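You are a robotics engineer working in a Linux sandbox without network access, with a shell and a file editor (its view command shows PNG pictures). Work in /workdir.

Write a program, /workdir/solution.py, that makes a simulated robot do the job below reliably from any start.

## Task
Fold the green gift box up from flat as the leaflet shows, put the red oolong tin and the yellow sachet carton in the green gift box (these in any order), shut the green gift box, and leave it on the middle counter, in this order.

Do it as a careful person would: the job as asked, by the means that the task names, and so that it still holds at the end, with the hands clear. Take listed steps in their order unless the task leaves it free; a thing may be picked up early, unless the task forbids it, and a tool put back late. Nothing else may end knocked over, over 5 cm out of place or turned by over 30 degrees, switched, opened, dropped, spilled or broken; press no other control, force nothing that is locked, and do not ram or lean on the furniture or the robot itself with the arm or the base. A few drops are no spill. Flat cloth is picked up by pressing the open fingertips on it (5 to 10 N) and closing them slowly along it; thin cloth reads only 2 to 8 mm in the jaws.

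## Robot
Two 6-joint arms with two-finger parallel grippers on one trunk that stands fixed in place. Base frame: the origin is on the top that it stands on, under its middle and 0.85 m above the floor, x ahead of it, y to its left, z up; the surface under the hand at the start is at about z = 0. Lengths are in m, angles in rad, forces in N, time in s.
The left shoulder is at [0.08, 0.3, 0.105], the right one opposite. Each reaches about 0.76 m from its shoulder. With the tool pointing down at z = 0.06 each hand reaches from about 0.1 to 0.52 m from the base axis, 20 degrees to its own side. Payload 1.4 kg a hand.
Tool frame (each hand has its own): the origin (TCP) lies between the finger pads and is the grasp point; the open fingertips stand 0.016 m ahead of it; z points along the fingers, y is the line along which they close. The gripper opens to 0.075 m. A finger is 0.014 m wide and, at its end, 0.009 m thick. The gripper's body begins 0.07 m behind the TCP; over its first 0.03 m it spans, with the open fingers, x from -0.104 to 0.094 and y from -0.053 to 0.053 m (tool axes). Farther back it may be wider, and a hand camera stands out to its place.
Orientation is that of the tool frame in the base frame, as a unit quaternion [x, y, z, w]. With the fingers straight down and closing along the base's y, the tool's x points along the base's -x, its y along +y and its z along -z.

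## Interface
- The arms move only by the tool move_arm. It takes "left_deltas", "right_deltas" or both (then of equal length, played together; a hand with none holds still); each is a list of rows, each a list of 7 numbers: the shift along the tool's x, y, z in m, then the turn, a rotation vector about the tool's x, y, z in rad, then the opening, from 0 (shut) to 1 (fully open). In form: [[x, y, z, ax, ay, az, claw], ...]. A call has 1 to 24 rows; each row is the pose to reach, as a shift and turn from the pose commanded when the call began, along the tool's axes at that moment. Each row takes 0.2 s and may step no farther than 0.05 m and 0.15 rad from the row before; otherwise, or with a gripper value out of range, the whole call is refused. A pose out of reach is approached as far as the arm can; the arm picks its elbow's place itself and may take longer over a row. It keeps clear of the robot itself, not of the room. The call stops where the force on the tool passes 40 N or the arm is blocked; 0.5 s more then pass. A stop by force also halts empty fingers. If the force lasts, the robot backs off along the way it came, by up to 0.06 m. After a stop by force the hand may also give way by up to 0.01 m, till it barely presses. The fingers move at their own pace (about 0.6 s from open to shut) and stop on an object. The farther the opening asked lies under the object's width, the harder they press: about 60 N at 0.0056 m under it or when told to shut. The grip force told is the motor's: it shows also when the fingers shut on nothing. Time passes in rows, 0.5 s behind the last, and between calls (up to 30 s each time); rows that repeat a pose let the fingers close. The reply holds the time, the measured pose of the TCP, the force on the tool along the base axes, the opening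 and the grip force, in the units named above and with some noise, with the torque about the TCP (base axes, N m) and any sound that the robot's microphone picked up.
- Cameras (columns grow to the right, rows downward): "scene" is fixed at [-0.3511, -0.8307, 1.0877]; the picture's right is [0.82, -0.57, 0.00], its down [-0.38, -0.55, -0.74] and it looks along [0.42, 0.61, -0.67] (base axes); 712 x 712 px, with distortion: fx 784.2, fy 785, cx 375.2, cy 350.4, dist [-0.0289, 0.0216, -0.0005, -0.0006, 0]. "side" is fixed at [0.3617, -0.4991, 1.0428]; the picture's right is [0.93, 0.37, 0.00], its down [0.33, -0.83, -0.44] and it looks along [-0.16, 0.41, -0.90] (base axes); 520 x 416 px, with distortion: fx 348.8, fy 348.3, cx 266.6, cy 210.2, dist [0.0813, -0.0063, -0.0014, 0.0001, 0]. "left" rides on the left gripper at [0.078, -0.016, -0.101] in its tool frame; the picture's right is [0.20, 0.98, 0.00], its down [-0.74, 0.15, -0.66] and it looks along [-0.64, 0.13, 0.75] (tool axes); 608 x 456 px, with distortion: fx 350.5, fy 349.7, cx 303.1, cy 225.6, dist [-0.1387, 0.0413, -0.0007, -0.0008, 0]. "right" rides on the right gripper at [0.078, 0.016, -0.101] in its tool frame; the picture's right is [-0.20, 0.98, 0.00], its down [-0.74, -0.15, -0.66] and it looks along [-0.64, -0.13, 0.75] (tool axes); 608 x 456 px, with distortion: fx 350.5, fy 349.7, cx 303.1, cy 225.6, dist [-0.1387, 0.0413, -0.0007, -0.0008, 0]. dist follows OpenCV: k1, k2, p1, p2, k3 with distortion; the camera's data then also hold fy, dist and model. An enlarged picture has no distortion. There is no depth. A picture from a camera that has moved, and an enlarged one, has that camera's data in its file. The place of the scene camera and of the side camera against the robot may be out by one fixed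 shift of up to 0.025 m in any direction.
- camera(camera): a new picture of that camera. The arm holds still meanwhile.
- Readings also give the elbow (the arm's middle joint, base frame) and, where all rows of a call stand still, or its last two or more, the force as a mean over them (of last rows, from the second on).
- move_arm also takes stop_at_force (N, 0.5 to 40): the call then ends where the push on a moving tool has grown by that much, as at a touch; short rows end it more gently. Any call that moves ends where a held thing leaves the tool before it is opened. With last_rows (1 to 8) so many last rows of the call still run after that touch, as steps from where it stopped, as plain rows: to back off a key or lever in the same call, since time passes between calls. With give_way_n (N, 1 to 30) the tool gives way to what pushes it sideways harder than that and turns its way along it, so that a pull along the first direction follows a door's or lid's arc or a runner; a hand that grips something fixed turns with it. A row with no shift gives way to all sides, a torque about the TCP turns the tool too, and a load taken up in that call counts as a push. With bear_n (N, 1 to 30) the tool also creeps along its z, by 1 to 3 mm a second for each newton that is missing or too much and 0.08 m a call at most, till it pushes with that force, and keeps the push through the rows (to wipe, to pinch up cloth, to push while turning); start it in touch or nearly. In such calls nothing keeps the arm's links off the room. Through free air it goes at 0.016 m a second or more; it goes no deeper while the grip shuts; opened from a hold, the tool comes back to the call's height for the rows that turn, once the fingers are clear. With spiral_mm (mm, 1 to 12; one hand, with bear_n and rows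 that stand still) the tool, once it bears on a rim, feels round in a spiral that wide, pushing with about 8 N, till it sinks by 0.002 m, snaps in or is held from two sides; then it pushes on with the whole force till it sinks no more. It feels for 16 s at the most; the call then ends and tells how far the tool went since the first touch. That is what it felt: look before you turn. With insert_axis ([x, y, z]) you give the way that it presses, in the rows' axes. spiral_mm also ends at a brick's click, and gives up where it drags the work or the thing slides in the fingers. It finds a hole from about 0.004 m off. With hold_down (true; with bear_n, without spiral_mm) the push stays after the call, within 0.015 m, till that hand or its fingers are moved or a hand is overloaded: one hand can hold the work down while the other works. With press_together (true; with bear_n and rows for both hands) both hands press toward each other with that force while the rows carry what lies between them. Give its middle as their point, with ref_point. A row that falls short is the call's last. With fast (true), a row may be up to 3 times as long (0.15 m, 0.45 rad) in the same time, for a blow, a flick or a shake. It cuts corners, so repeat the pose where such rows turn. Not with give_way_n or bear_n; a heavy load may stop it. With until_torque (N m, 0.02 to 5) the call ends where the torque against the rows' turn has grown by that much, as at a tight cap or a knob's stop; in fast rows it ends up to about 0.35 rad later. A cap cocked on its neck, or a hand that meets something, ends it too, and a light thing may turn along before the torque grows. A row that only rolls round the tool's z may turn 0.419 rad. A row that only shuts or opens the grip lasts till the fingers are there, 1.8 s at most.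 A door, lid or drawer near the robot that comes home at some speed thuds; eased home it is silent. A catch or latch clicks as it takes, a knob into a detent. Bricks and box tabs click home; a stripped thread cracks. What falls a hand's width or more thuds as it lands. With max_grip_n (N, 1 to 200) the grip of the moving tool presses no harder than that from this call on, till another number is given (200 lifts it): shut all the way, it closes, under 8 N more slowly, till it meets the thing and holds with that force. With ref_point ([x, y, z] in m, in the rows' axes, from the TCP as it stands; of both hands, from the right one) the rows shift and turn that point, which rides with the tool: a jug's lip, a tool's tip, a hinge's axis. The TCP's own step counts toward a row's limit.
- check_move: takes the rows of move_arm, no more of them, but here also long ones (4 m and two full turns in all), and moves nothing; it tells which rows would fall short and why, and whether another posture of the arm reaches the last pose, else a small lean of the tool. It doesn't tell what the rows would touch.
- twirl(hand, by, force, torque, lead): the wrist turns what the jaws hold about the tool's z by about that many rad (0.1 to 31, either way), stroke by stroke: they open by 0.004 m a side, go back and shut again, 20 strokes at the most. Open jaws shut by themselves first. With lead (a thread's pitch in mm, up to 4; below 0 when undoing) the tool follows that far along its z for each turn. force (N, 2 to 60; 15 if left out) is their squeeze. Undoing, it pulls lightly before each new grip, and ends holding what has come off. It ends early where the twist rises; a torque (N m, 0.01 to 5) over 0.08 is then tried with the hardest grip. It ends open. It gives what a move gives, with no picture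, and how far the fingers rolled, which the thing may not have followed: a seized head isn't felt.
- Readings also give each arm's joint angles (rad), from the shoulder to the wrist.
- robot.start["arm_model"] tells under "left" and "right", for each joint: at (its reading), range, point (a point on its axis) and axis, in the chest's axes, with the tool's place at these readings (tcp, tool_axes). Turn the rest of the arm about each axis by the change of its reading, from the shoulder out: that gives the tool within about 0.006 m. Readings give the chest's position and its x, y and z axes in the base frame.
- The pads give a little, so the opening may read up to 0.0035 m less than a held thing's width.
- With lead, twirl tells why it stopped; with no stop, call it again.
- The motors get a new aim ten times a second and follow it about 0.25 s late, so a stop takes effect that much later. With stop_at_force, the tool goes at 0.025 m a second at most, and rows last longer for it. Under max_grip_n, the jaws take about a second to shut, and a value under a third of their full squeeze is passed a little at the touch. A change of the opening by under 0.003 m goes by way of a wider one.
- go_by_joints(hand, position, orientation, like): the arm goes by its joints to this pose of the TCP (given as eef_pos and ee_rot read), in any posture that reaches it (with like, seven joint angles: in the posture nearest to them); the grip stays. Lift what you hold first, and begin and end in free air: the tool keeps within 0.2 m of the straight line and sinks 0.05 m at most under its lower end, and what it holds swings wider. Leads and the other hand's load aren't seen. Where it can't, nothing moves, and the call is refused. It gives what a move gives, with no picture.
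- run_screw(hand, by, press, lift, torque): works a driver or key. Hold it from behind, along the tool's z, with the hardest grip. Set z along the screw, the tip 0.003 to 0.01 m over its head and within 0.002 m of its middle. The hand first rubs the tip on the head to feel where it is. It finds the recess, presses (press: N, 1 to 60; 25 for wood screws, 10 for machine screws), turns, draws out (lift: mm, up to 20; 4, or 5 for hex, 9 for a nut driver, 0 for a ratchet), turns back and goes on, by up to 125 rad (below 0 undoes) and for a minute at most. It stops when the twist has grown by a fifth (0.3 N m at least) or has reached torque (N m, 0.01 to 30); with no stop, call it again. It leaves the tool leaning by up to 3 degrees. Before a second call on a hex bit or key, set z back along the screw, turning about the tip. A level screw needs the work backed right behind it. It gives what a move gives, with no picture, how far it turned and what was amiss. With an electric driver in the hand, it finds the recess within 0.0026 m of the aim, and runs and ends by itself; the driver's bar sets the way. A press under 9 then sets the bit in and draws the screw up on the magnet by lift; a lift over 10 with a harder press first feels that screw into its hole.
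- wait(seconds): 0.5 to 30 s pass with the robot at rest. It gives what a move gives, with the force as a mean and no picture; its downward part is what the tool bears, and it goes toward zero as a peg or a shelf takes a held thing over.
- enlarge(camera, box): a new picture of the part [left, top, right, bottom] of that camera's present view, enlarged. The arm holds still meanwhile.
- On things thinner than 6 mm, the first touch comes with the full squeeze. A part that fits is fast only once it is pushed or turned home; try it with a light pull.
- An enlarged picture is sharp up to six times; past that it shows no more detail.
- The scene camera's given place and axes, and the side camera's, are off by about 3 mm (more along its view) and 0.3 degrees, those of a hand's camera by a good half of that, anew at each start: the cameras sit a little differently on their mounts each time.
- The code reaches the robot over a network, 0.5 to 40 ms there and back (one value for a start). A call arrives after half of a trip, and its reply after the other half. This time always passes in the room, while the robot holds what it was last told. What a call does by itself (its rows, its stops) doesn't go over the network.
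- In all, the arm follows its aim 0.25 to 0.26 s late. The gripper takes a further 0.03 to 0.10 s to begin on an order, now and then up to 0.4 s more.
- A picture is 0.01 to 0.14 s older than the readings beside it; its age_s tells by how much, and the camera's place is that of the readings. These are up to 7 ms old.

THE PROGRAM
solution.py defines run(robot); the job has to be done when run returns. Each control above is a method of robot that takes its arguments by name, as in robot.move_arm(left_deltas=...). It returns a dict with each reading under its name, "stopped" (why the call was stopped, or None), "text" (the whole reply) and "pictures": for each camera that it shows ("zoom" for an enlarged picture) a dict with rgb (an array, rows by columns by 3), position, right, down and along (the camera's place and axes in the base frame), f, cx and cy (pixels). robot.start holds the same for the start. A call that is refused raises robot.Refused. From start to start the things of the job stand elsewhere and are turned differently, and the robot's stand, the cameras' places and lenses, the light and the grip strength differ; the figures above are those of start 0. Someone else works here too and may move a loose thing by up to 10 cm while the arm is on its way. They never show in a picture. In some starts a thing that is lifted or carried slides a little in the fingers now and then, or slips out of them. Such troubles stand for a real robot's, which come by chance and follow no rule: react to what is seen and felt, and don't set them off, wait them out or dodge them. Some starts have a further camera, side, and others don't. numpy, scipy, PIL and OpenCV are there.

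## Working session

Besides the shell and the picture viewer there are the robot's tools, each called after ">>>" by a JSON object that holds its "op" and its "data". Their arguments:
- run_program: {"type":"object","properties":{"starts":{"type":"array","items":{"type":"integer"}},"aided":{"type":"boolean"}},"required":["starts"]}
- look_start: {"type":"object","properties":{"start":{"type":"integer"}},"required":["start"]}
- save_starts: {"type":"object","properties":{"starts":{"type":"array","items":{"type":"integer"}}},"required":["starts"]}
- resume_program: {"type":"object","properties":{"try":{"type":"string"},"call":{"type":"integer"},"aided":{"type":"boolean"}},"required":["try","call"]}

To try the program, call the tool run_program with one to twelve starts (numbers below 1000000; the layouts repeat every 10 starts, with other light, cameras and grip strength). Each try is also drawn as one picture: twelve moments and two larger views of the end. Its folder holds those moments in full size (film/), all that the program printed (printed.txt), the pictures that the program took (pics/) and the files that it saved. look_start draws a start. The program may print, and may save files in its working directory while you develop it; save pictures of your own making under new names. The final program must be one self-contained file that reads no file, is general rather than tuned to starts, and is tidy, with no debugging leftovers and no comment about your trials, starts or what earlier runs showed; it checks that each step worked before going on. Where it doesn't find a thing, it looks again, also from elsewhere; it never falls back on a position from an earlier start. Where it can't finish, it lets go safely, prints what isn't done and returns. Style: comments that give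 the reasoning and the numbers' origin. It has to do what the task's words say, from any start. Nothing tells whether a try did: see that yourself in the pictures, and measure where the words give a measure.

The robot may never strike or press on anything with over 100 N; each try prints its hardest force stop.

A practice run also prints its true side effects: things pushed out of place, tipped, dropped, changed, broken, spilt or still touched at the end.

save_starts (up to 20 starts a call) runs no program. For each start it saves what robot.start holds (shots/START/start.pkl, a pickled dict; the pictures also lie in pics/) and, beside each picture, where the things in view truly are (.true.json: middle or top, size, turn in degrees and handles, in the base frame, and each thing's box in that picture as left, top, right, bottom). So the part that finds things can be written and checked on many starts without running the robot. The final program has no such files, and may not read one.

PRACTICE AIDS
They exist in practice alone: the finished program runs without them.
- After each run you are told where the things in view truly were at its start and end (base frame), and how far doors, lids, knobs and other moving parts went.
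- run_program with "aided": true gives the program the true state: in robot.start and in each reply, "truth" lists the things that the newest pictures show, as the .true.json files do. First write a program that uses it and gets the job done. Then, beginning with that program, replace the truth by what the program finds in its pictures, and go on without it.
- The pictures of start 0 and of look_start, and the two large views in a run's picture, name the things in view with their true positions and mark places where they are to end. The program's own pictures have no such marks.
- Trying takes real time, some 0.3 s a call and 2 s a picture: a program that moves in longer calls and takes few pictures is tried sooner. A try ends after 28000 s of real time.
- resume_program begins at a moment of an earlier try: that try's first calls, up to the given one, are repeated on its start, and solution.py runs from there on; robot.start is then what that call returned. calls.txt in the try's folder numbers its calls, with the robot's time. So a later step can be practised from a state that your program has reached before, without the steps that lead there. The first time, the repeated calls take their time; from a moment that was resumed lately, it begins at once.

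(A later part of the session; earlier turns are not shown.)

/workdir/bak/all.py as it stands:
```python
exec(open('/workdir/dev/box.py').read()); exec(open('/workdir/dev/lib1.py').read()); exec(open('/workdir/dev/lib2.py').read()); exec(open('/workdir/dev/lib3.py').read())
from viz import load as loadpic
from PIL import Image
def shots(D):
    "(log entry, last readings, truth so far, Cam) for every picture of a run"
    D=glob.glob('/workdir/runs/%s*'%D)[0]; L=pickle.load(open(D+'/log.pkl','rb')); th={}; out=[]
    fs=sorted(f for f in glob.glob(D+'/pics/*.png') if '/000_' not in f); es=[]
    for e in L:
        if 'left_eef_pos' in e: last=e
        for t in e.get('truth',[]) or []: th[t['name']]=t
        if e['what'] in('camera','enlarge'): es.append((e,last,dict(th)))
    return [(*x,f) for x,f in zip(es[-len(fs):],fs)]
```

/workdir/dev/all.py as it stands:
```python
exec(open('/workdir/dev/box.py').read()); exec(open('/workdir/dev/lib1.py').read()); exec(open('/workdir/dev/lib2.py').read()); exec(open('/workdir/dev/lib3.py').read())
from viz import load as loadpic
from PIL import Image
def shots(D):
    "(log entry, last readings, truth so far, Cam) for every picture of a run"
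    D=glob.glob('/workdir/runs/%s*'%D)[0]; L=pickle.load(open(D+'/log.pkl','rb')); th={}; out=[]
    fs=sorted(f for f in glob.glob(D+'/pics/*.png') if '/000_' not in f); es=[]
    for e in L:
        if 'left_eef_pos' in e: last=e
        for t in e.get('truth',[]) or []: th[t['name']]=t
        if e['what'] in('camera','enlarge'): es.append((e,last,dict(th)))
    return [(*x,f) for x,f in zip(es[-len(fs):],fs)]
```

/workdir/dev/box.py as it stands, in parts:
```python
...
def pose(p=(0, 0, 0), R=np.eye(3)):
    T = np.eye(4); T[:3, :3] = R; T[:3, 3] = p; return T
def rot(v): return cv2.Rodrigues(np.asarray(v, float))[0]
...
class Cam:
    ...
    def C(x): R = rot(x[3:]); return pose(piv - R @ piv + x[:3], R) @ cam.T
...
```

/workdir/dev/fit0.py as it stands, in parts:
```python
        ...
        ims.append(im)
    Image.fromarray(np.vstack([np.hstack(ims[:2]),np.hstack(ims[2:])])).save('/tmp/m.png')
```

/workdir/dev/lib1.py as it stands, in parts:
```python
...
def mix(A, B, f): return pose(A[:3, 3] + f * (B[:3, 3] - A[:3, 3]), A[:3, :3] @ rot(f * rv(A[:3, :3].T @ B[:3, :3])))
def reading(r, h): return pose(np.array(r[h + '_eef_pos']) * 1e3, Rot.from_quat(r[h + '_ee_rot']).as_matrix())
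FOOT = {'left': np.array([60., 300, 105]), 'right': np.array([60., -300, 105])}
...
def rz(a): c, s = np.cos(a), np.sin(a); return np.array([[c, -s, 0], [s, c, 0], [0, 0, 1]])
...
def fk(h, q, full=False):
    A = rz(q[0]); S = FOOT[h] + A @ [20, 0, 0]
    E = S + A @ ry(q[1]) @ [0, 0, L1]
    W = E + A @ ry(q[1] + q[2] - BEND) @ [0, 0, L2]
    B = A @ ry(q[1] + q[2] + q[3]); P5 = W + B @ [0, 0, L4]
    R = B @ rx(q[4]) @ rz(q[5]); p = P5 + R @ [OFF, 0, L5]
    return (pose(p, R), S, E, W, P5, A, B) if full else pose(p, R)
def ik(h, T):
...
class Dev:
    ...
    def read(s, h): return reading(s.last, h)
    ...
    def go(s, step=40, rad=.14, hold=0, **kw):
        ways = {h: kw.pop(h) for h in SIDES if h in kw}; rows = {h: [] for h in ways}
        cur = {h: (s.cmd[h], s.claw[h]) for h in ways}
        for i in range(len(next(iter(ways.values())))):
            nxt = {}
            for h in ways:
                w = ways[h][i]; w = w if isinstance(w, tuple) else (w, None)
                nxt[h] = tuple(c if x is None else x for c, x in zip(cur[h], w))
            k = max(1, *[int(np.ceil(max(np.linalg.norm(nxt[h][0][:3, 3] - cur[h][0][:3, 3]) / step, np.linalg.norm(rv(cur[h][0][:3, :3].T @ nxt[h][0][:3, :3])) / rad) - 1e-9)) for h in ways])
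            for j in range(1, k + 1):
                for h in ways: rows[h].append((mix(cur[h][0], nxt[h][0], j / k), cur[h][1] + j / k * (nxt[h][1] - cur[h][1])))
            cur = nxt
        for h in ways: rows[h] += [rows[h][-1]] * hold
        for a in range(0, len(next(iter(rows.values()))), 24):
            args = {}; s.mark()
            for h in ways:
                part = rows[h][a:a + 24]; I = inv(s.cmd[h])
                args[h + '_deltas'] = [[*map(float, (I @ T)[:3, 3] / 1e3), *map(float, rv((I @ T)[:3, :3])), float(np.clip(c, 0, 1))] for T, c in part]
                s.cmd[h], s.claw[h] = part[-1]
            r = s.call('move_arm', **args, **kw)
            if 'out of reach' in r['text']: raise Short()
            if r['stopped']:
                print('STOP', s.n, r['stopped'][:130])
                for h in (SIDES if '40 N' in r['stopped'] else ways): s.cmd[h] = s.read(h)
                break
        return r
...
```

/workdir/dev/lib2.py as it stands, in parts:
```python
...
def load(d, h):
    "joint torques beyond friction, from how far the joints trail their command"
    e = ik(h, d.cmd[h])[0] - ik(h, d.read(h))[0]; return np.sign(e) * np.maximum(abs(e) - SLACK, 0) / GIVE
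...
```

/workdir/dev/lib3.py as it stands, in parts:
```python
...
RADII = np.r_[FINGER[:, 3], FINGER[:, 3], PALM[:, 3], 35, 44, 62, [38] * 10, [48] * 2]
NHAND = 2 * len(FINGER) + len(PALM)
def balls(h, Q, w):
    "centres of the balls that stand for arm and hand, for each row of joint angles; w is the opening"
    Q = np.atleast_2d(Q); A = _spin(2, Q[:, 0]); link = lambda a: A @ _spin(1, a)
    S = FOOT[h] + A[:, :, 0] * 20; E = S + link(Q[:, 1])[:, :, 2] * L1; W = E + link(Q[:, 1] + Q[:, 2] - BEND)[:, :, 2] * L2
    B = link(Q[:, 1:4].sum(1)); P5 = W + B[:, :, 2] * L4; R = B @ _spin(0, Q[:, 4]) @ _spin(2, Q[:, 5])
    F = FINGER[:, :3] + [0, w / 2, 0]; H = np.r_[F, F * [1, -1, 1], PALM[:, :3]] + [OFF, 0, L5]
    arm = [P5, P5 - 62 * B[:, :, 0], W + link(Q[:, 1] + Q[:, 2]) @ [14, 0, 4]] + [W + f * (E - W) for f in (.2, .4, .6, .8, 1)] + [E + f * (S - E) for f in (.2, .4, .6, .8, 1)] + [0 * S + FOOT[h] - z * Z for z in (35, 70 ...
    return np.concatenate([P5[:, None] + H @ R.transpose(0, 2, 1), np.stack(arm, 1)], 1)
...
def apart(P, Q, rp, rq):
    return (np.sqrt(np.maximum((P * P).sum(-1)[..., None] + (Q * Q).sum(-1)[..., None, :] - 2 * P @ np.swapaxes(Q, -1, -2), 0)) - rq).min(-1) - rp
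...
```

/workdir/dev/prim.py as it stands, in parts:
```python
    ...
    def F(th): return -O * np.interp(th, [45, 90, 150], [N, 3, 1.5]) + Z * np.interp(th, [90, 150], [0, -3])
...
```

```bash
cd /workdir/dev; cat > t.py <<'EOF'
from all import *
import re,collections
out=pickle.load(open('/workdir/runs/042_start9/body.pkl','rb')); data=[]; C=collections.Counter()
for h,post,Ts,t in out:
    m=re.search(r'\(row (\d+): ([^;]*);.*?short by ([\d.]+) m',t)
    if not m: C[t[:30]]+=1; continue
    C[m[2][:40],post]+=1; k=int(m[1])
    if 'body' in m[2] and k>1:
        T=mix(Ts[k-1],Ts[k-2],min(1,float(m[3])/.008)); data.append((h,post,T))
print(C); pickle.dump(data,open('body2.pkl','wb'))
for post in (True,False):
    G=[]
    for h,p,T in data:
        if p!=post: continue
        P=balls(h,ik(h,T)[0],0)[0]; n=NHAND+(6 if post else 3); c=NIL if post else FOOT[h]
        g=np.hypot(*(P[:n,:2]-c[:2]).T)-RADII[:n]; i=g.argmin()
        own=apart(P[:NHAND],P[-7:],RADII[:NHAND],RADII[-7:]); j=own.argmin()
        G.append((g[i],i,*P[i],own[j],j))
    G=np.array(G); print(post,len(G),np.percentile(G[:,0],[2,10,50,90,98]),np.percentile(G[:,5],[2,10,50,90,98]))
    for i in np.unique(G[:,1]): k=G[:,1]==i; print('  ball',int(i),k.sum(),np.percentile(G[k,0],[0,50,100]),np.percentile(G[k,4],[0,50,100]))
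EOF
python3 t.py
```

```text
Counter({("the arm would meet the robot's body", True): 190, ("the arm would meet the robot's body", False): 171, ('joint 4 at its end (1 is at the shoulder', False): 25, 'every row is in reach': 19, ('joint 6 at its end (1 is at the shoulder', True): 11, ('joint 6 at its end (1 is at the shoulder', False): 3, ('joint 4 at its end (1 is at the shoulder', True): 1})
True 144 [-29.9 -16.3  17.6  56.7  84.2] [ 45.7  63.1 116.4 169.7 186. ]
  ball 0 2 [41.4 63.9 86.4] [  5.8  55.7 105.5]
  ball 1 4 [37.5 51.1 67.3] [  6.3  36.1 143.2]
  ball 19 2 [81.8 82.8 83.9] [4.5 5.4 6.3]
  ball 20 2 [42.9 51.7 60.4] [35.7 36.  36.2]
  ball 38 8 [-3.8 32.1 71.2] [ 95.  129.1 269. ]
  ball 39 1 [0.3 0.3 0.3] [155. 155. 155.]
  ball 40 1 [9.2 9.2 9.2] [133. 133. 133.]
  ball 41 12 [-6.4 24.3 50. ] [ 76.  152.6 195. ]
  ball 42 1 [-9.4 -9.4 -9.4] [248.4 248.4 248.4]
  ball 45 1 [61.6 61.6 61.6] [144.6 144.6 144.6]
  ball 49 1 [67.7 67.7 67.7] [60.9 60.9 60.9]
  ball 53 1 [43.7 43.7 43.7] [203.6 203.6 203.6]
  ball 54 7 [ 5.7 23.7 62.1] [ 95. 195. 235.]
  ball 57 7 [ 7.1 56.2 78.9] [ 68. 125. 235.]
  ball 60 32 [-23.3  15.4 170.4] [109.1 147.2 270. ]
  ball 62 2 [-7.3  3.  13.2] [191. 191. 191.]
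  ball 64 21 [-28.9  -3.2 108. ] [175.2 282.4 338.8]
  ball 65 37 [-37.   10.7  53.5] [174.3 275.9 382.1]
  ball 67 1 [15.2 15.2 15.2] [303.8 303.8 303.8]
  ball 68 1 [49. 49. 49.] [253.8 253.8 253.8]
False 148 [ -8.   23.6  64.5 102.7 157.3] [-15.4  -5.4  26.9  53.8  81.1]
  ball 1 1 [118.3 118.3 118.3] [34.7 34.7 34.7]
  ball 20 2 [ 82.1  97.2 112.3] [ 5.3 20.6 35.8]
  ball 38 1 [78.9 78.9 78.9] [70.9 70.9 70.9]
  ball 41 1 [161.4 161.4 161.4] [57. 57. 57.]
  ball 42 1 [76.3 76.3 76.3] [171.4 171.4 171.4]
  ball 45 1 [111.2 111.2 111.2] [97. 97. 97.]
  ball 49 1 [94.7 94.7 94.7] [104.5 104.5 104.5]
  ball 53 1 [81.8 81.8 81.8] [160.8 160.8 160.8]
  ball 54 11 [62.6 70.8 90.5] [ 95.  186.6 198.1]
  ball 57 14 [ 63.9  83.8 133. ] [ 87.8 138.6 195. ]
  ball 60 60 [-15.5  48.  173.7] [ 75.2 135.3 240.3]
  ball 65 54 [-27.1  67.2 112.7] [193.9 256.3 342.1]
```

```bash
cd /workdir/dev; cat > body1.py <<'EOF'
from all import *
from scipy.optimize import least_squares
data=pickle.load(open('body2.pkl','rb'))
def segd(p,u,q,v):
    w=p-q; a=(u*u).sum(-1)+1e-9; b=(u*v).sum(-1); c=(v*v).sum(-1)+1e-9; d=(u*w).sum(-1); e=(v*w).sum(-1)
    s=np.clip((b*e-c*d)/(a*c-b*b+1e-6),0,1); t=np.clip((b*s+e)/c,0,1); s=np.clip((b*t-d)/a,0,1)
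    return np.linalg.norm(w+s[...,None]*u-t[...,None]*v,axis=-1)
rng=np.random.default_rng(0)
for post in (True,False):
    Ds=[(h,T) for h,p,T in data if p==post]; P=np.array([balls(h,ik(h,T)[0],0)[0] for h,T in Ds]); sg=np.array([1 if h=='left' else -1 for h,T in Ds])
    n=NHAND+(6 if post else 3); grp=np.r_[[0]*38,[1]*20,2,2,3,3,3,4,5,6,7,7,7][:n]
    if not post:
        A=np.array([rz(ik(h,T)[0][0]) for h,T in Ds]); F=np.array([FOOT[h] for h,T in Ds]); E=P[:,NHAND+7]; Pl=np.einsum('nki,nij->nkj',P-F[:,None],A); Pl[:,:,1]*=1; Pw=(P-F[:,None]); Pw[:,:,1]*=sg[:,None]
    def gap(x,k=None,arg=False):
        c=x[8:].reshape(-1,7); Q=P if post else Pl
        Dm=segd(Q[:,:n,None],np.zeros(3),c[:,:3],c[:,3:6]-c[:,:3])-c[:,6]-(RADII[:n]+x[grp])[:,None]; Dm=Dm.reshape(len(P),-1)
        if arg: return np.bincount(grp[Dm.argmin(1)//len(c)]),np.bincount(Dm.argmin(1)%len(c))
        return Dm.min(1) if k is None else Dm.min(1)-k*np.log(np.exp(-(Dm-Dm.min(1)[:,None])/k).sum(1))
    out=[]
    for it in range(14):
        K=1+it%2; x=x0=np.r_[np.zeros(8),np.c_[rng.normal([0,0,50,0,0,200] if post else [0,0,-80,0,0,60],[20,20,60]*2,(K,6)),np.full(K,40)].ravel()]
        for k in (5,1): x=least_squares(lambda x:np.r_[gap(x,k),x[:8]/8,(x-x0)[8:]/80],x,loss='soft_l1',f_scale=3,max_nfev=20).x
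        g=gap(x); out.append((np.mean(abs(g)),x,g))
    for m,x,g in sorted(out,key=lambda o:o[0])[:3]: print(post,round(m,1),np.percentile(g,[2,10,25,50,75,90,98]),x[:8].round(),x[8:].reshape(-1,7).round().astype(int).tolist(),gap(x,arg=True))
EOF
python3 body1.py
```

```text
True 3.3 [-5.5 -3.3 -2.1  0.2  2.2  7.1 16.4] [ 15.  12. -10.  11.  -5.  -6. -18.   0.] [[150, 136, -7, -30, -123, 230, -20], [136, -57, 22, -63, 83, 324, -21]] (array([81, 42,  1, 13,  1,  4,  2]), array([59, 85]))
True 4.8 [-20.5  -4.8  -1.8   0.2   2.1   9.1  21.1] [ 15.  14.  -1.   5.  -0. -10. -37.   0.] [[150, -30, 16, -33, 47, 310, -21], [68, 168, -37, -90, -117, 203, 20]] (array([50, 67,  0, 24,  0,  3]), array([107,  37]))
True 5.7 [-27.8  -5.4  -2.7   0.1   3.1  11.1  23.8] [ 23.  20.   0. -40.  -0.   5. -24.   0.] [[146, -31, 40, -11, 40, 264, -28], [-11, 181, -64, -80, -51, 65, 86]] (array([84, 52,  0,  3,  0,  4,  1]), array([103,  41]))
False 2.8 [-5.8 -3.1 -1.9  0.1  2.3  5.2  9.9] [ 11.   8.  -1.   9. -11.   0. -20.   0.] [[253, 23, -61, -43, -144, 87, -16], [98, 73, -115, 99, -13, 93, -16]] (array([36, 86,  5, 17,  3,  0,  1]), array([77, 71]))
False 2.8 [-5.8 -3.2 -1.8  0.1  1.9  6.4 12.4] [  6.   3. -17.  -5.   5.  29. -19.  -0.] [[292, 5, -107, 12, 36, 103, -11], [15, -34, -170, 94, -28, 86, -9]] (array([37, 83,  1, 15,  3,  8,  1]), array([107,  41]))
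False 3.2 [-10.6  -4.1  -1.7   0.1   2.5   3.8  12.5] [ 15.  14.   8. -14.  -0.   0. -42.  -0.] [[259, 5, -71, -22, 15, 49, -22], [17, -17, -73, 41, 0, 54, 25]] (array([44, 81,  7, 14,  0,  0,  2]), array([84, 64]))
```

```bash
cd /workdir/dev; cat > t.py <<'EOF'
from all import *
import re,collections
out=pickle.load(open('/workdir/runs/042_start9/body.pkl','rb'))
for h,post,Ts,t in out[:8]: print(h,post,t[:75],'...',t[t.find('('):][:110])
import matplotlib; matplotlib.use('Agg')
EOF
python3 t.py; cat > t.py <<'EOF'
from all import *
data=pickle.load(open('body2.pkl','rb'))
im=np.full((900,1500,3),255,np.uint8)
for j,(z0,z1) in enumerate(((10,40),(60,90),(110,140),(160,190),(220,250),(290,320))):
    ox,oy=(j%3)*500,(j//3)*450; sub=np.full((450,500,3),255,np.uint8); px=lambda p:(int(250-p[1]*.62),int(330-p[0]*1.0*.62*1))
    for h,post,T in data:
        P=balls(h,ik(h,T)[0],0)[0][:NHAND+3]
        for p,r in zip(P,RADII):
            dz=abs(p[2]-(z0+z1)/2)
            if dz<r+8: cv2.circle(sub,px(p),int(.62*np.sqrt(max(r*r-dz*dz,9))),(200,120,120) if h=='left' else (120,120,200),-1)
    for c in ((0,0),(60,300),(60,-300)): cv2.circle(sub,px(c),28,(0,0,0),1)
    cv2.putText(sub,str(z0),(5,20),0,.6,(0,0,0)); im[oy:oy+450,ox:ox+500]=sub
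cv2.imwrite('/tmp/m.png',im)
EOF
python3 t.py
```

```text
left True every row is in reach ... h
right True right hand would fall short: row 16, 17, 18, 19, 20, 21, 22, 23 (row 16: th ... (row 16: the arm would meet the robot's body; short by 0.007 m and 0.0 rad; no clear posture reaches the last 
left False left hand would fall short: row 3, 4, 5, 6, 7, 8, 9, 10, 11, 12, 13, 14, 15 ... (row 3: the arm would meet the robot's body; short by 0.007 m and 0.0 rad; no clear posture reaches the last p
right False right hand would fall short: row 23 (row 23: the arm would meet the robot's ... (row 23: the arm would meet the robot's body; short by 0.006 m and 0.0 rad; no clear posture reaches the last 
left True left hand would fall short: row 18, 19, 20, 21, 22, 23 (row 18: the arm wou ... (row 18: the arm would meet the robot's body; short by 0.007 m and 0.0 rad; no clear posture reaches the last 
right True right hand would fall short: row 16, 17, 18, 19, 20, 21, 22, 23 (row 16: th ... (row 16: the arm would meet the robot's body; short by 0.01 m and 0.0 rad; no clear posture reaches the last p
left False left hand would fall short: row 20, 21, 22, 23 (row 20: the arm would meet  ... (row 20: the arm would meet the robot's body; short by 0.006 m and 0.0 rad; no clear posture reaches the last 
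right False right hand would fall short: row 20, 21, 22, 23 (row 20: the arm would meet ... (row 20: the arm would meet the robot's body; short by 0.006 m and 0.0 rad; no clear posture reaches the last Traceback (most recent call last):
  File "/workdir/dev/t.py", line 5, in <module>
    import matplotlib; matplotlib.use('Agg')
    ^^^^^^^^^^^^^^^^^
ModuleNotFoundError: No module named 'matplotlib'
```

View /tmp/m.png

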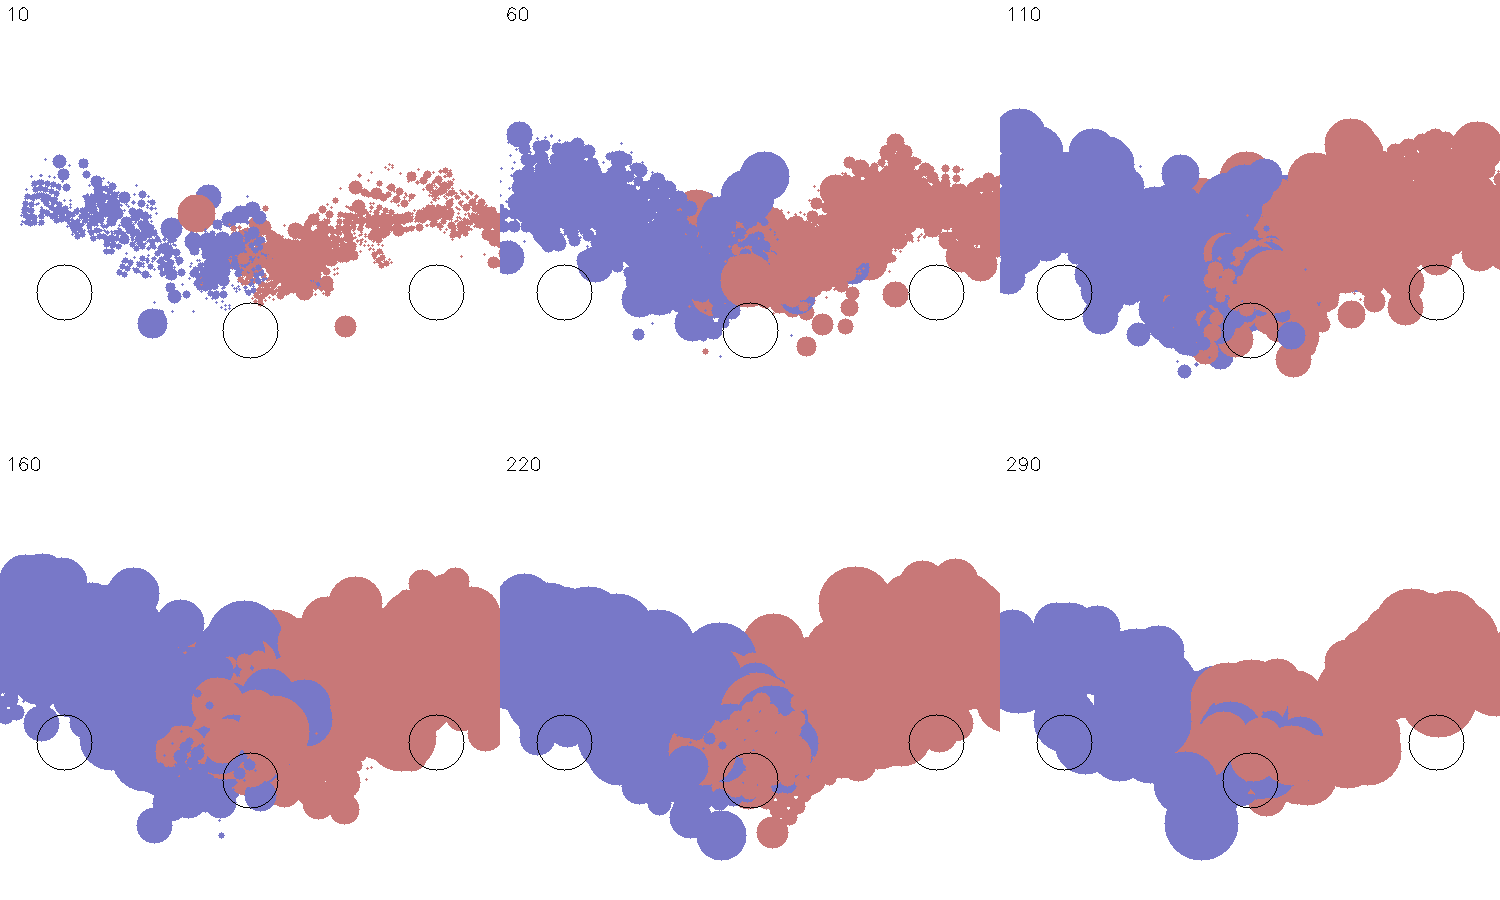

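```bash
cd /workdir/dev; cat > body1.py <<'EOF'
from all import *
from scipy.optimize import least_squares
data=pickle.load(open('body2.pkl','rb'))
def segd(p,u,q,v):
    w=p-q; a=(u*u).sum(-1)+1e-9; b=(u*v).sum(-1); c=(v*v).sum(-1)+1e-9; d=(u*w).sum(-1); e=(v*w).sum(-1)
    s=np.clip((b*e-c*d)/(a*c-b*b+1e-6),0,1); t=np.clip((b*s+e)/c,0,1); s=np.clip((b*t-d)/a,0,1)
    return np.linalg.norm(w+s[...,None]*u-t[...,None]*v,axis=-1)
rng=np.random.default_rng(0)
H=[h for h,p,T in data]; Ts=np.array([T for h,p,T in data]); post=np.array([p for h,p,T in data]); sg=np.array([1 if h=='left' else -1 for h in H])
K=[fk(h,ik(h,T)[0],True) for h,T in zip(H,Ts)]; S,E,W,P5=[np.array([k[i] for k in K]) for i in (1,2,3,4)]; Bm=np.array([k[6] for k in K]); F=np.array([FOOT[h] for h in H]); M=np.c_[sg*0+1,sg,sg*0+1]
def gap(x,k=None,arg=False):
    c=x[17:].reshape(-1,7); P=np.einsum('nij,nkmj->nkmi',Ts[:,:3,:3],c[:,:6].reshape(1,-1,2,3)*M[:,None,None])+Ts[:,None,None,:3,3]
    P=np.concatenate([P,np.stack([P5,W],1)[:,None],np.stack([P5-62*Bm[:,:,0]]*2,1)[:,None]],1); r=np.r_[c[:,6],x[15:17]]
    o=np.ones((len(P),1))
    O=np.stack([np.stack([F-100*Z,F+x[0]*Z],1),np.stack([S,E],1),np.stack([o*[0,0,0],o*[0,0,x[3]]],1),np.stack([o*x[5:8],o*x[8:11]],1),np.stack([F*[1,1,0]+x[12]*X+x[13]*Z]*2,1)],1); ro=np.r_[x[1],x[2],x[4],x[11],x[14]]
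    Dm=(segd(P[:,:,None,0],(P[:,:,1]-P[:,:,0])[:,:,None],O[:,None,:,0],(O[:,:,1]-O[:,:,0])[:,None])-r[:,None]-ro); sh=Dm.shape; Dm=Dm.reshape(len(P),-1)
    if arg: return np.bincount(Dm.argmin(1),minlength=Dm.shape[1]).reshape(sh[1:]).tolist()
    return Dm.min(1) if k is None else Dm.min(1)-k*np.log(np.exp(-(Dm-Dm.min(1)[:,None])/k).sum(1))
out=[]
for it in range(30):
    n=2+it%2; x=x0=np.r_[0,55,45,60,50,0,0,80,-100,0,400,30,0,30,60,40,40,np.c_[rng.normal([-20,0,-80]*2,[70,40,50]*2,(n,6)),np.full(n,30)].ravel()]
    for k in (8,3,.5): x=least_squares(lambda x:np.r_[gap(x,k),(x-x0)/40],x,loss='soft_l1',f_scale=3,max_nfev=20).x
    g=gap(x); out.append((np.mean(abs(g)),x,g))
for m,x,g in sorted(out,key=lambda o:o[0])[:4]: print(round(m,1),np.percentile(g,[2,10,25,50,75,90,98]),x[:17].round().astype(int),x[17:].reshape(-1,7).round().astype(int).tolist(),gap(x,arg=True))
EOF
time python3 body1.py
```

```text
3.1 [-8.2 -4.1 -1.9 -0.1  1.9  5.1 13.1] [  -4   50   35   30   41   19   -1   49 -111    3  396    9  -97  -35  161   54   53] [[-2, -41, 0, -5, -58, -66, 25], [-19, 37, -41, -57, -32, -43, 47], [88, -20, -114, -100, 44, -92, 24]] [[5, 16, 37, 16, 6], [17, 35, 25, 23, 20], [8, 31, 1, 35, 8], [0, 0, 0, 3, 0], [0, 0, 2, 4, 0]]
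3.4 [-9.9 -5.2 -2.2 -0.1  2.5  5.3 12.1] [  -8   52   33   30   40    9   -1   71 -111    2  396    9  -94  -17  152   58   53] [[-3, -40, -9, -77, -46, -50, 31], [-7, 45, -31, -97, -17, -128, 34], [-79, 54, -27, 91, -22, -116, 22]] [[6, 15, 52, 32, 22], [20, 12, 6, 8, 11], [16, 33, 3, 32, 12], [0, 1, 0, 4, 0], [0, 0, 2, 5, 0]]
3.6 [-11.   -5.9  -2.4  -0.    2.2   5.2  14.3] [ -15   53   34   40   38    6    0   81 -109    2  397    8  -89  -26  152   57   51] [[-72, -49, -40, -99, 47, -113, 29], [-11, -35, -20, -17, 41, -36, 42], [89, -20, -113, 58, -4, -116, 24]] [[1, 4, 18, 32, 14], [24, 33, 49, 19, 23], [7, 33, 0, 22, 7], [0, 0, 0, 4, 0], [0, 0, 1, 1, 0]]
3.8 [-15.2  -5.5  -2.3  -0.1   2.8   5.9  11.4] [  -9   51   36   25   44    0    1   98 -109   -3  397   10  -95  -26  158   52   53] [[90, -19, -115, -19, -55, -43, 22], [-81, -47, -53, -5, -38, -2, 28], [-69, 19, -89, -23, 32, -42, 51]] [[9, 40, 5, 28, 7], [0, 15, 45, 33, 20], [16, 29, 11, 11, 11], [0, 0, 0, 3, 0], [0, 0, 2, 7, 0]]
real	1m45.875s
user	3m25.629s
sys	0m0.236s
```

```bash
cd /workdir/dev; cat > t.py <<'EOF'
src=open('body1.py').read().split('out=[]')[0]
from all import *
import re
st=[]
for f in sorted(glob.glob('/workdir/runs/*/log.pkl')):
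    L=pickle.load(open(f,'rb'))
    for p,e in zip(L,L[1:]):
        if "robot's body" in e.get('text','') and e['what']=='move_arm':
            h='left' if 'left hand out' in e['text'] else 'right'; k=int(re.search(r'\(row (\d+)',e['text'])[1]); c=pickle.loads(p['state'])[0][h]; r=e['kw'][h+'_deltas'][k-1]
            T=c@pose(np.array(r[:3])*1e3,rot(r[3:6])); print(f[14:24],k,len(e['kw'][h+'_deltas']),c[:3,3],T[:3,3],reading(e,h)[:3,3],np.degrees(ik(h,T)[0]),re.search('short by.{25}',e['text'])[0]); st+=[(h,0,T),(h,0,reading(e,h))]
exec(src.replace("pickle.load(open('body2.pkl','rb'))","st"))
for x in (np.r_[-4,50,35,30,41,19,-1,49,-111,3,396,9,-97,-35,161,54,53,np.ravel([[-2, -41, 0, -5, -58, -66, 25], [-19, 37, -41, -57, -32, -43, 47], [88, -20, -114, -100, 44, -92, 24]])],np.r_[-15,53,34,40,38,6,0,81,-109,2,397,8,-89,-26,152,57,51,np.ravel([[-72, -49, -40, -99, 47, -113, 29], [-11, -35, -20, -17, 41, -36, 42], [89, -20, -113, 58, -4, -116, 24]])]): print(gap(x),gap(x,arg=True))
EOF
python3 t.py
```

```text
Traceback (most recent call last):
  File "/workdir/dev/t.py", line 10, in <module>
    T=c@pose(np.array(r[:3])*1e3,rot(r[3:6])); print(f[14:24],k,len(e['kw'][h+'_deltas']),c[:3,3],T[:3,3],reading(e,h)[:3,3],np.degrees(ik(h,T)[0]),re.search('short by.{25}',e['text'])[0]); st+=[(h,0,T),(h,0,reading(e,h))]
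                                                                                                                                                    ~~~~~~~~~~~~~~~~~~~~~~~~~~~~~~~~~~~~^^^
TypeError: 'NoneType' object is not subscriptable
```

```bash
cd /workdir/dev; sed -i "s/short by.{25}/short by.{18}/" t.py; python3 t.py
```

```text
025_start5 16 18 [217.9 174.1  10.2] [137.4 249.9  17.8] [151.6 238.8  16.8] [-26.  -31.7 151.5  58.3  -2.4 -24.3] short by 0.01 m and 0.0 ra
025_start5 2 5 [103.1 108.6  38.9] [105.3 108.4  31.2] [105.  107.3  41.8] [ 84.3  17.8 107.5  26.7   5.2  14. ] short by 0.006 m and 0.0 r
025_start9 15 17 [231.3 185.2  14.7] [140.1 239.9  19.5] [150.5 232.1  19.6] [-35.5 -38.9 153.2  57.9  -7.9 -35.8] short by 0.008 m and 0.017
026_start5 15 17 [217.9 174.1  10.2] [152.4 249.   17.6] [163.  240.5  16.9] [-23.3 -27.6 149.7  55.9  -2.  -21.6] short by 0.007 m and 0.0 r
036_start9 4 4 [131.3 -86.2  51.7] [ 145.8 -204.3   81.9] [ 146.9 -192.8   76.6] [ 32.1 -28.  135.6  67.7 -13.3  -3.8] short by 0.011 m and 0.0 r
041_start9 1 8 [ 79.8 145.6  13.9] [ 79.5 152.3  20.5] [ 81.4 146.7  19.1] [-88.5 -14.8 141.6  52.5   1.1  25.7] short by 0.008 m and 0.017
[ -7.3   4.3   4.4   7.7  -3.5   3.8  -2.6   6.6  -9.5  -0.4 -22.  -17.3] [[0, 0, 0, 0, 2], [1, 0, 0, 0, 0], [4, 2, 0, 2, 1], [0, 0, 0, 0, 0], [0, 0, 0, 0, 0]]
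[ -7.    2.4   3.3   9.1  -3.6   1.3  -3.7   4.8  -9.6  -0.3 -20.1 -15.8] [[0, 0, 0, 0, 0], [1, 0, 0, 0, 2], [2, 4, 1, 1, 1], [0, 0, 0, 0, 0], [0, 0, 0, 0, 0]]
```

```bash
cd /workdir/dev; cat > body2.py <<'EOF'
from all import *
from scipy.optimize import least_squares
data=pickle.load(open('body2.pkl','rb')); n=NHAND+3; grp=np.r_[[0]*38,[1]*20,2,2,3,3,3,4,5,6]
def seg(P,a,b):
    u=b-a; t=np.clip(((P-a)*u).sum(-1)/(u*u).sum(-1),0,1); return np.linalg.norm(P-a-t[...,None]*u,axis=-1)
def mk(data,w):
    A=np.array([balls(h,ik(h,T)[0],w)[0] for h,p,T in data]); F=np.array([FOOT[h] for h,p,T in data])[:,None]; P=A[:,:n]; E=A[:,NHAND+7,None]; S=A[:,NHAND+12,None]
    def gap(x,k=None,arg=False):
        Dm=np.stack([seg(P,F-100*Z,F+x[0]*Z)-x[1],seg(P,S,E)-x[2],np.linalg.norm(P-x[3]*Z,axis=-1)-x[4],seg(P,np.array([x[5],0,60]),np.array([x[6],0,400]))-x[7],np.linalg.norm(P-F*[1,1,0]-x[8]*X-x[9]*Z,axis=-1)-x[10]],2)-(RADII[:n]+x[11:][grp])[:,None]
        if arg: return np.bincount(Dm.min(1).argmin(1)),np.bincount(grp[Dm.min(2).argmin(1)])
        Dm=Dm.reshape(len(P),-1); return Dm.min(1) if k is None else Dm.min(1)-k*np.log(np.exp(-(Dm-Dm.min(1)[:,None])/k).sum(1))
    return gap
for w in (75,40,0):
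    gap=mk(data,w); x=x0=np.r_[-4,60,45,30,50,12,-111,25,-97,-35,170,np.zeros(7)]
    for k in (3,1,.3): x=least_squares(lambda x:np.r_[gap(x,k),(x-x0)[:11]/40,x[11:]/3],x,loss='soft_l1',f_scale=3,max_nfev=20).x
    g=gap(x); print(w,np.mean(abs(g)).round(1),np.percentile(g,[2,10,25,50,75,90,98]),x.round().astype(int),gap(x,arg=True))
    L=pickle.load(open('/workdir/runs/041_start9/log.pkl','rb'))[-1]; print('  041',mk([('left',0,reading(L,'left'))],0)(x),mk([('left',0,reading(L,'left'))],w)(x))
EOF
python3 body2.py
```

```text
75 5.1 [-19.7  -7.5  -3.    0.1   3.    9.9  14.8] [ -31   62   45   26   50   16 -116   19  -77   -2  138    7   -1    0   -7    9    0   -7] (array([26, 83, 62, 85, 36]), array([197,  15,   0,  69,   4,   7]))
  041 [13.6] [-3.]
40 7.3 [-22.2 -14.7  -6.3   0.1   5.8  10.6  16.4] [ -14   41   54   27   53   18 -122   21  -85  -12  154   14    4    0  -13    6   -1  -12] (array([  0, 108,  69,  78,  37]), array([196,  27,   0,  59,   2,   8]))
  041 [9.7] [-7.]
0 9.6 [-28.2 -19.6  -9.5   0.3   6.5  13.4  22.8] [  -4   51   53   33   20   36 -182   15 -105  -19  164   31   11    0  -10    6   -9  -15] (array([  0, 115,   1, 143,  33]), array([183,  53,   0,  48,   3,   4,   1]))
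  041 [-4.5] [-4.5]
```

```bash
cd /workdir; ls dev; wc -l dev/*.py
```

```text
all.py
b.sh
body1.py
body2.pkl
body2.py
box.py
cal.pkl
cal.py
cal2.py
cal3.py
cal4.py
cal5.py
caldata.pkl
clr.py
dry.py
e12.py
e13.py
e14.py
e15.py
e16.py
e17.py
e18.py
e19.py
e20.py
fit0.py
kin.py
last.sh
lib0.py
lib1.py
lib2.py
lib3.py
mont.py
old
prim.py
self2.pkl
t.py
t2.py
undef.py
viz.py
   12 dev/all.py
   24 dev/body1.py
   17 dev/body2.py
  132 dev/box.py
   28 dev/cal.py
   38 dev/cal2.py
   18 dev/cal3.py
   26 dev/cal4.py
   20 dev/cal5.py
   53 dev/clr.py
   35 dev/dry.py
   11 dev/e12.py
   13 dev/e13.py
   11 dev/e14.py
   15 dev/e15.py
   10 dev/e16.py
   12 dev/e17.py
   13 dev/e18.py
   21 dev/e19.py
   15 dev/e20.py
   53 dev/fit0.py
   26 dev/kin.py
  109 dev/lib0.py
  113 dev/lib1.py
   71 dev/lib2.py
   84 dev/lib3.py
   17 dev/mont.py
   86 dev/prim.py
   12 dev/t.py
    4 dev/t2.py
    8 dev/undef.py
   28 dev/viz.py
 1135 total
```

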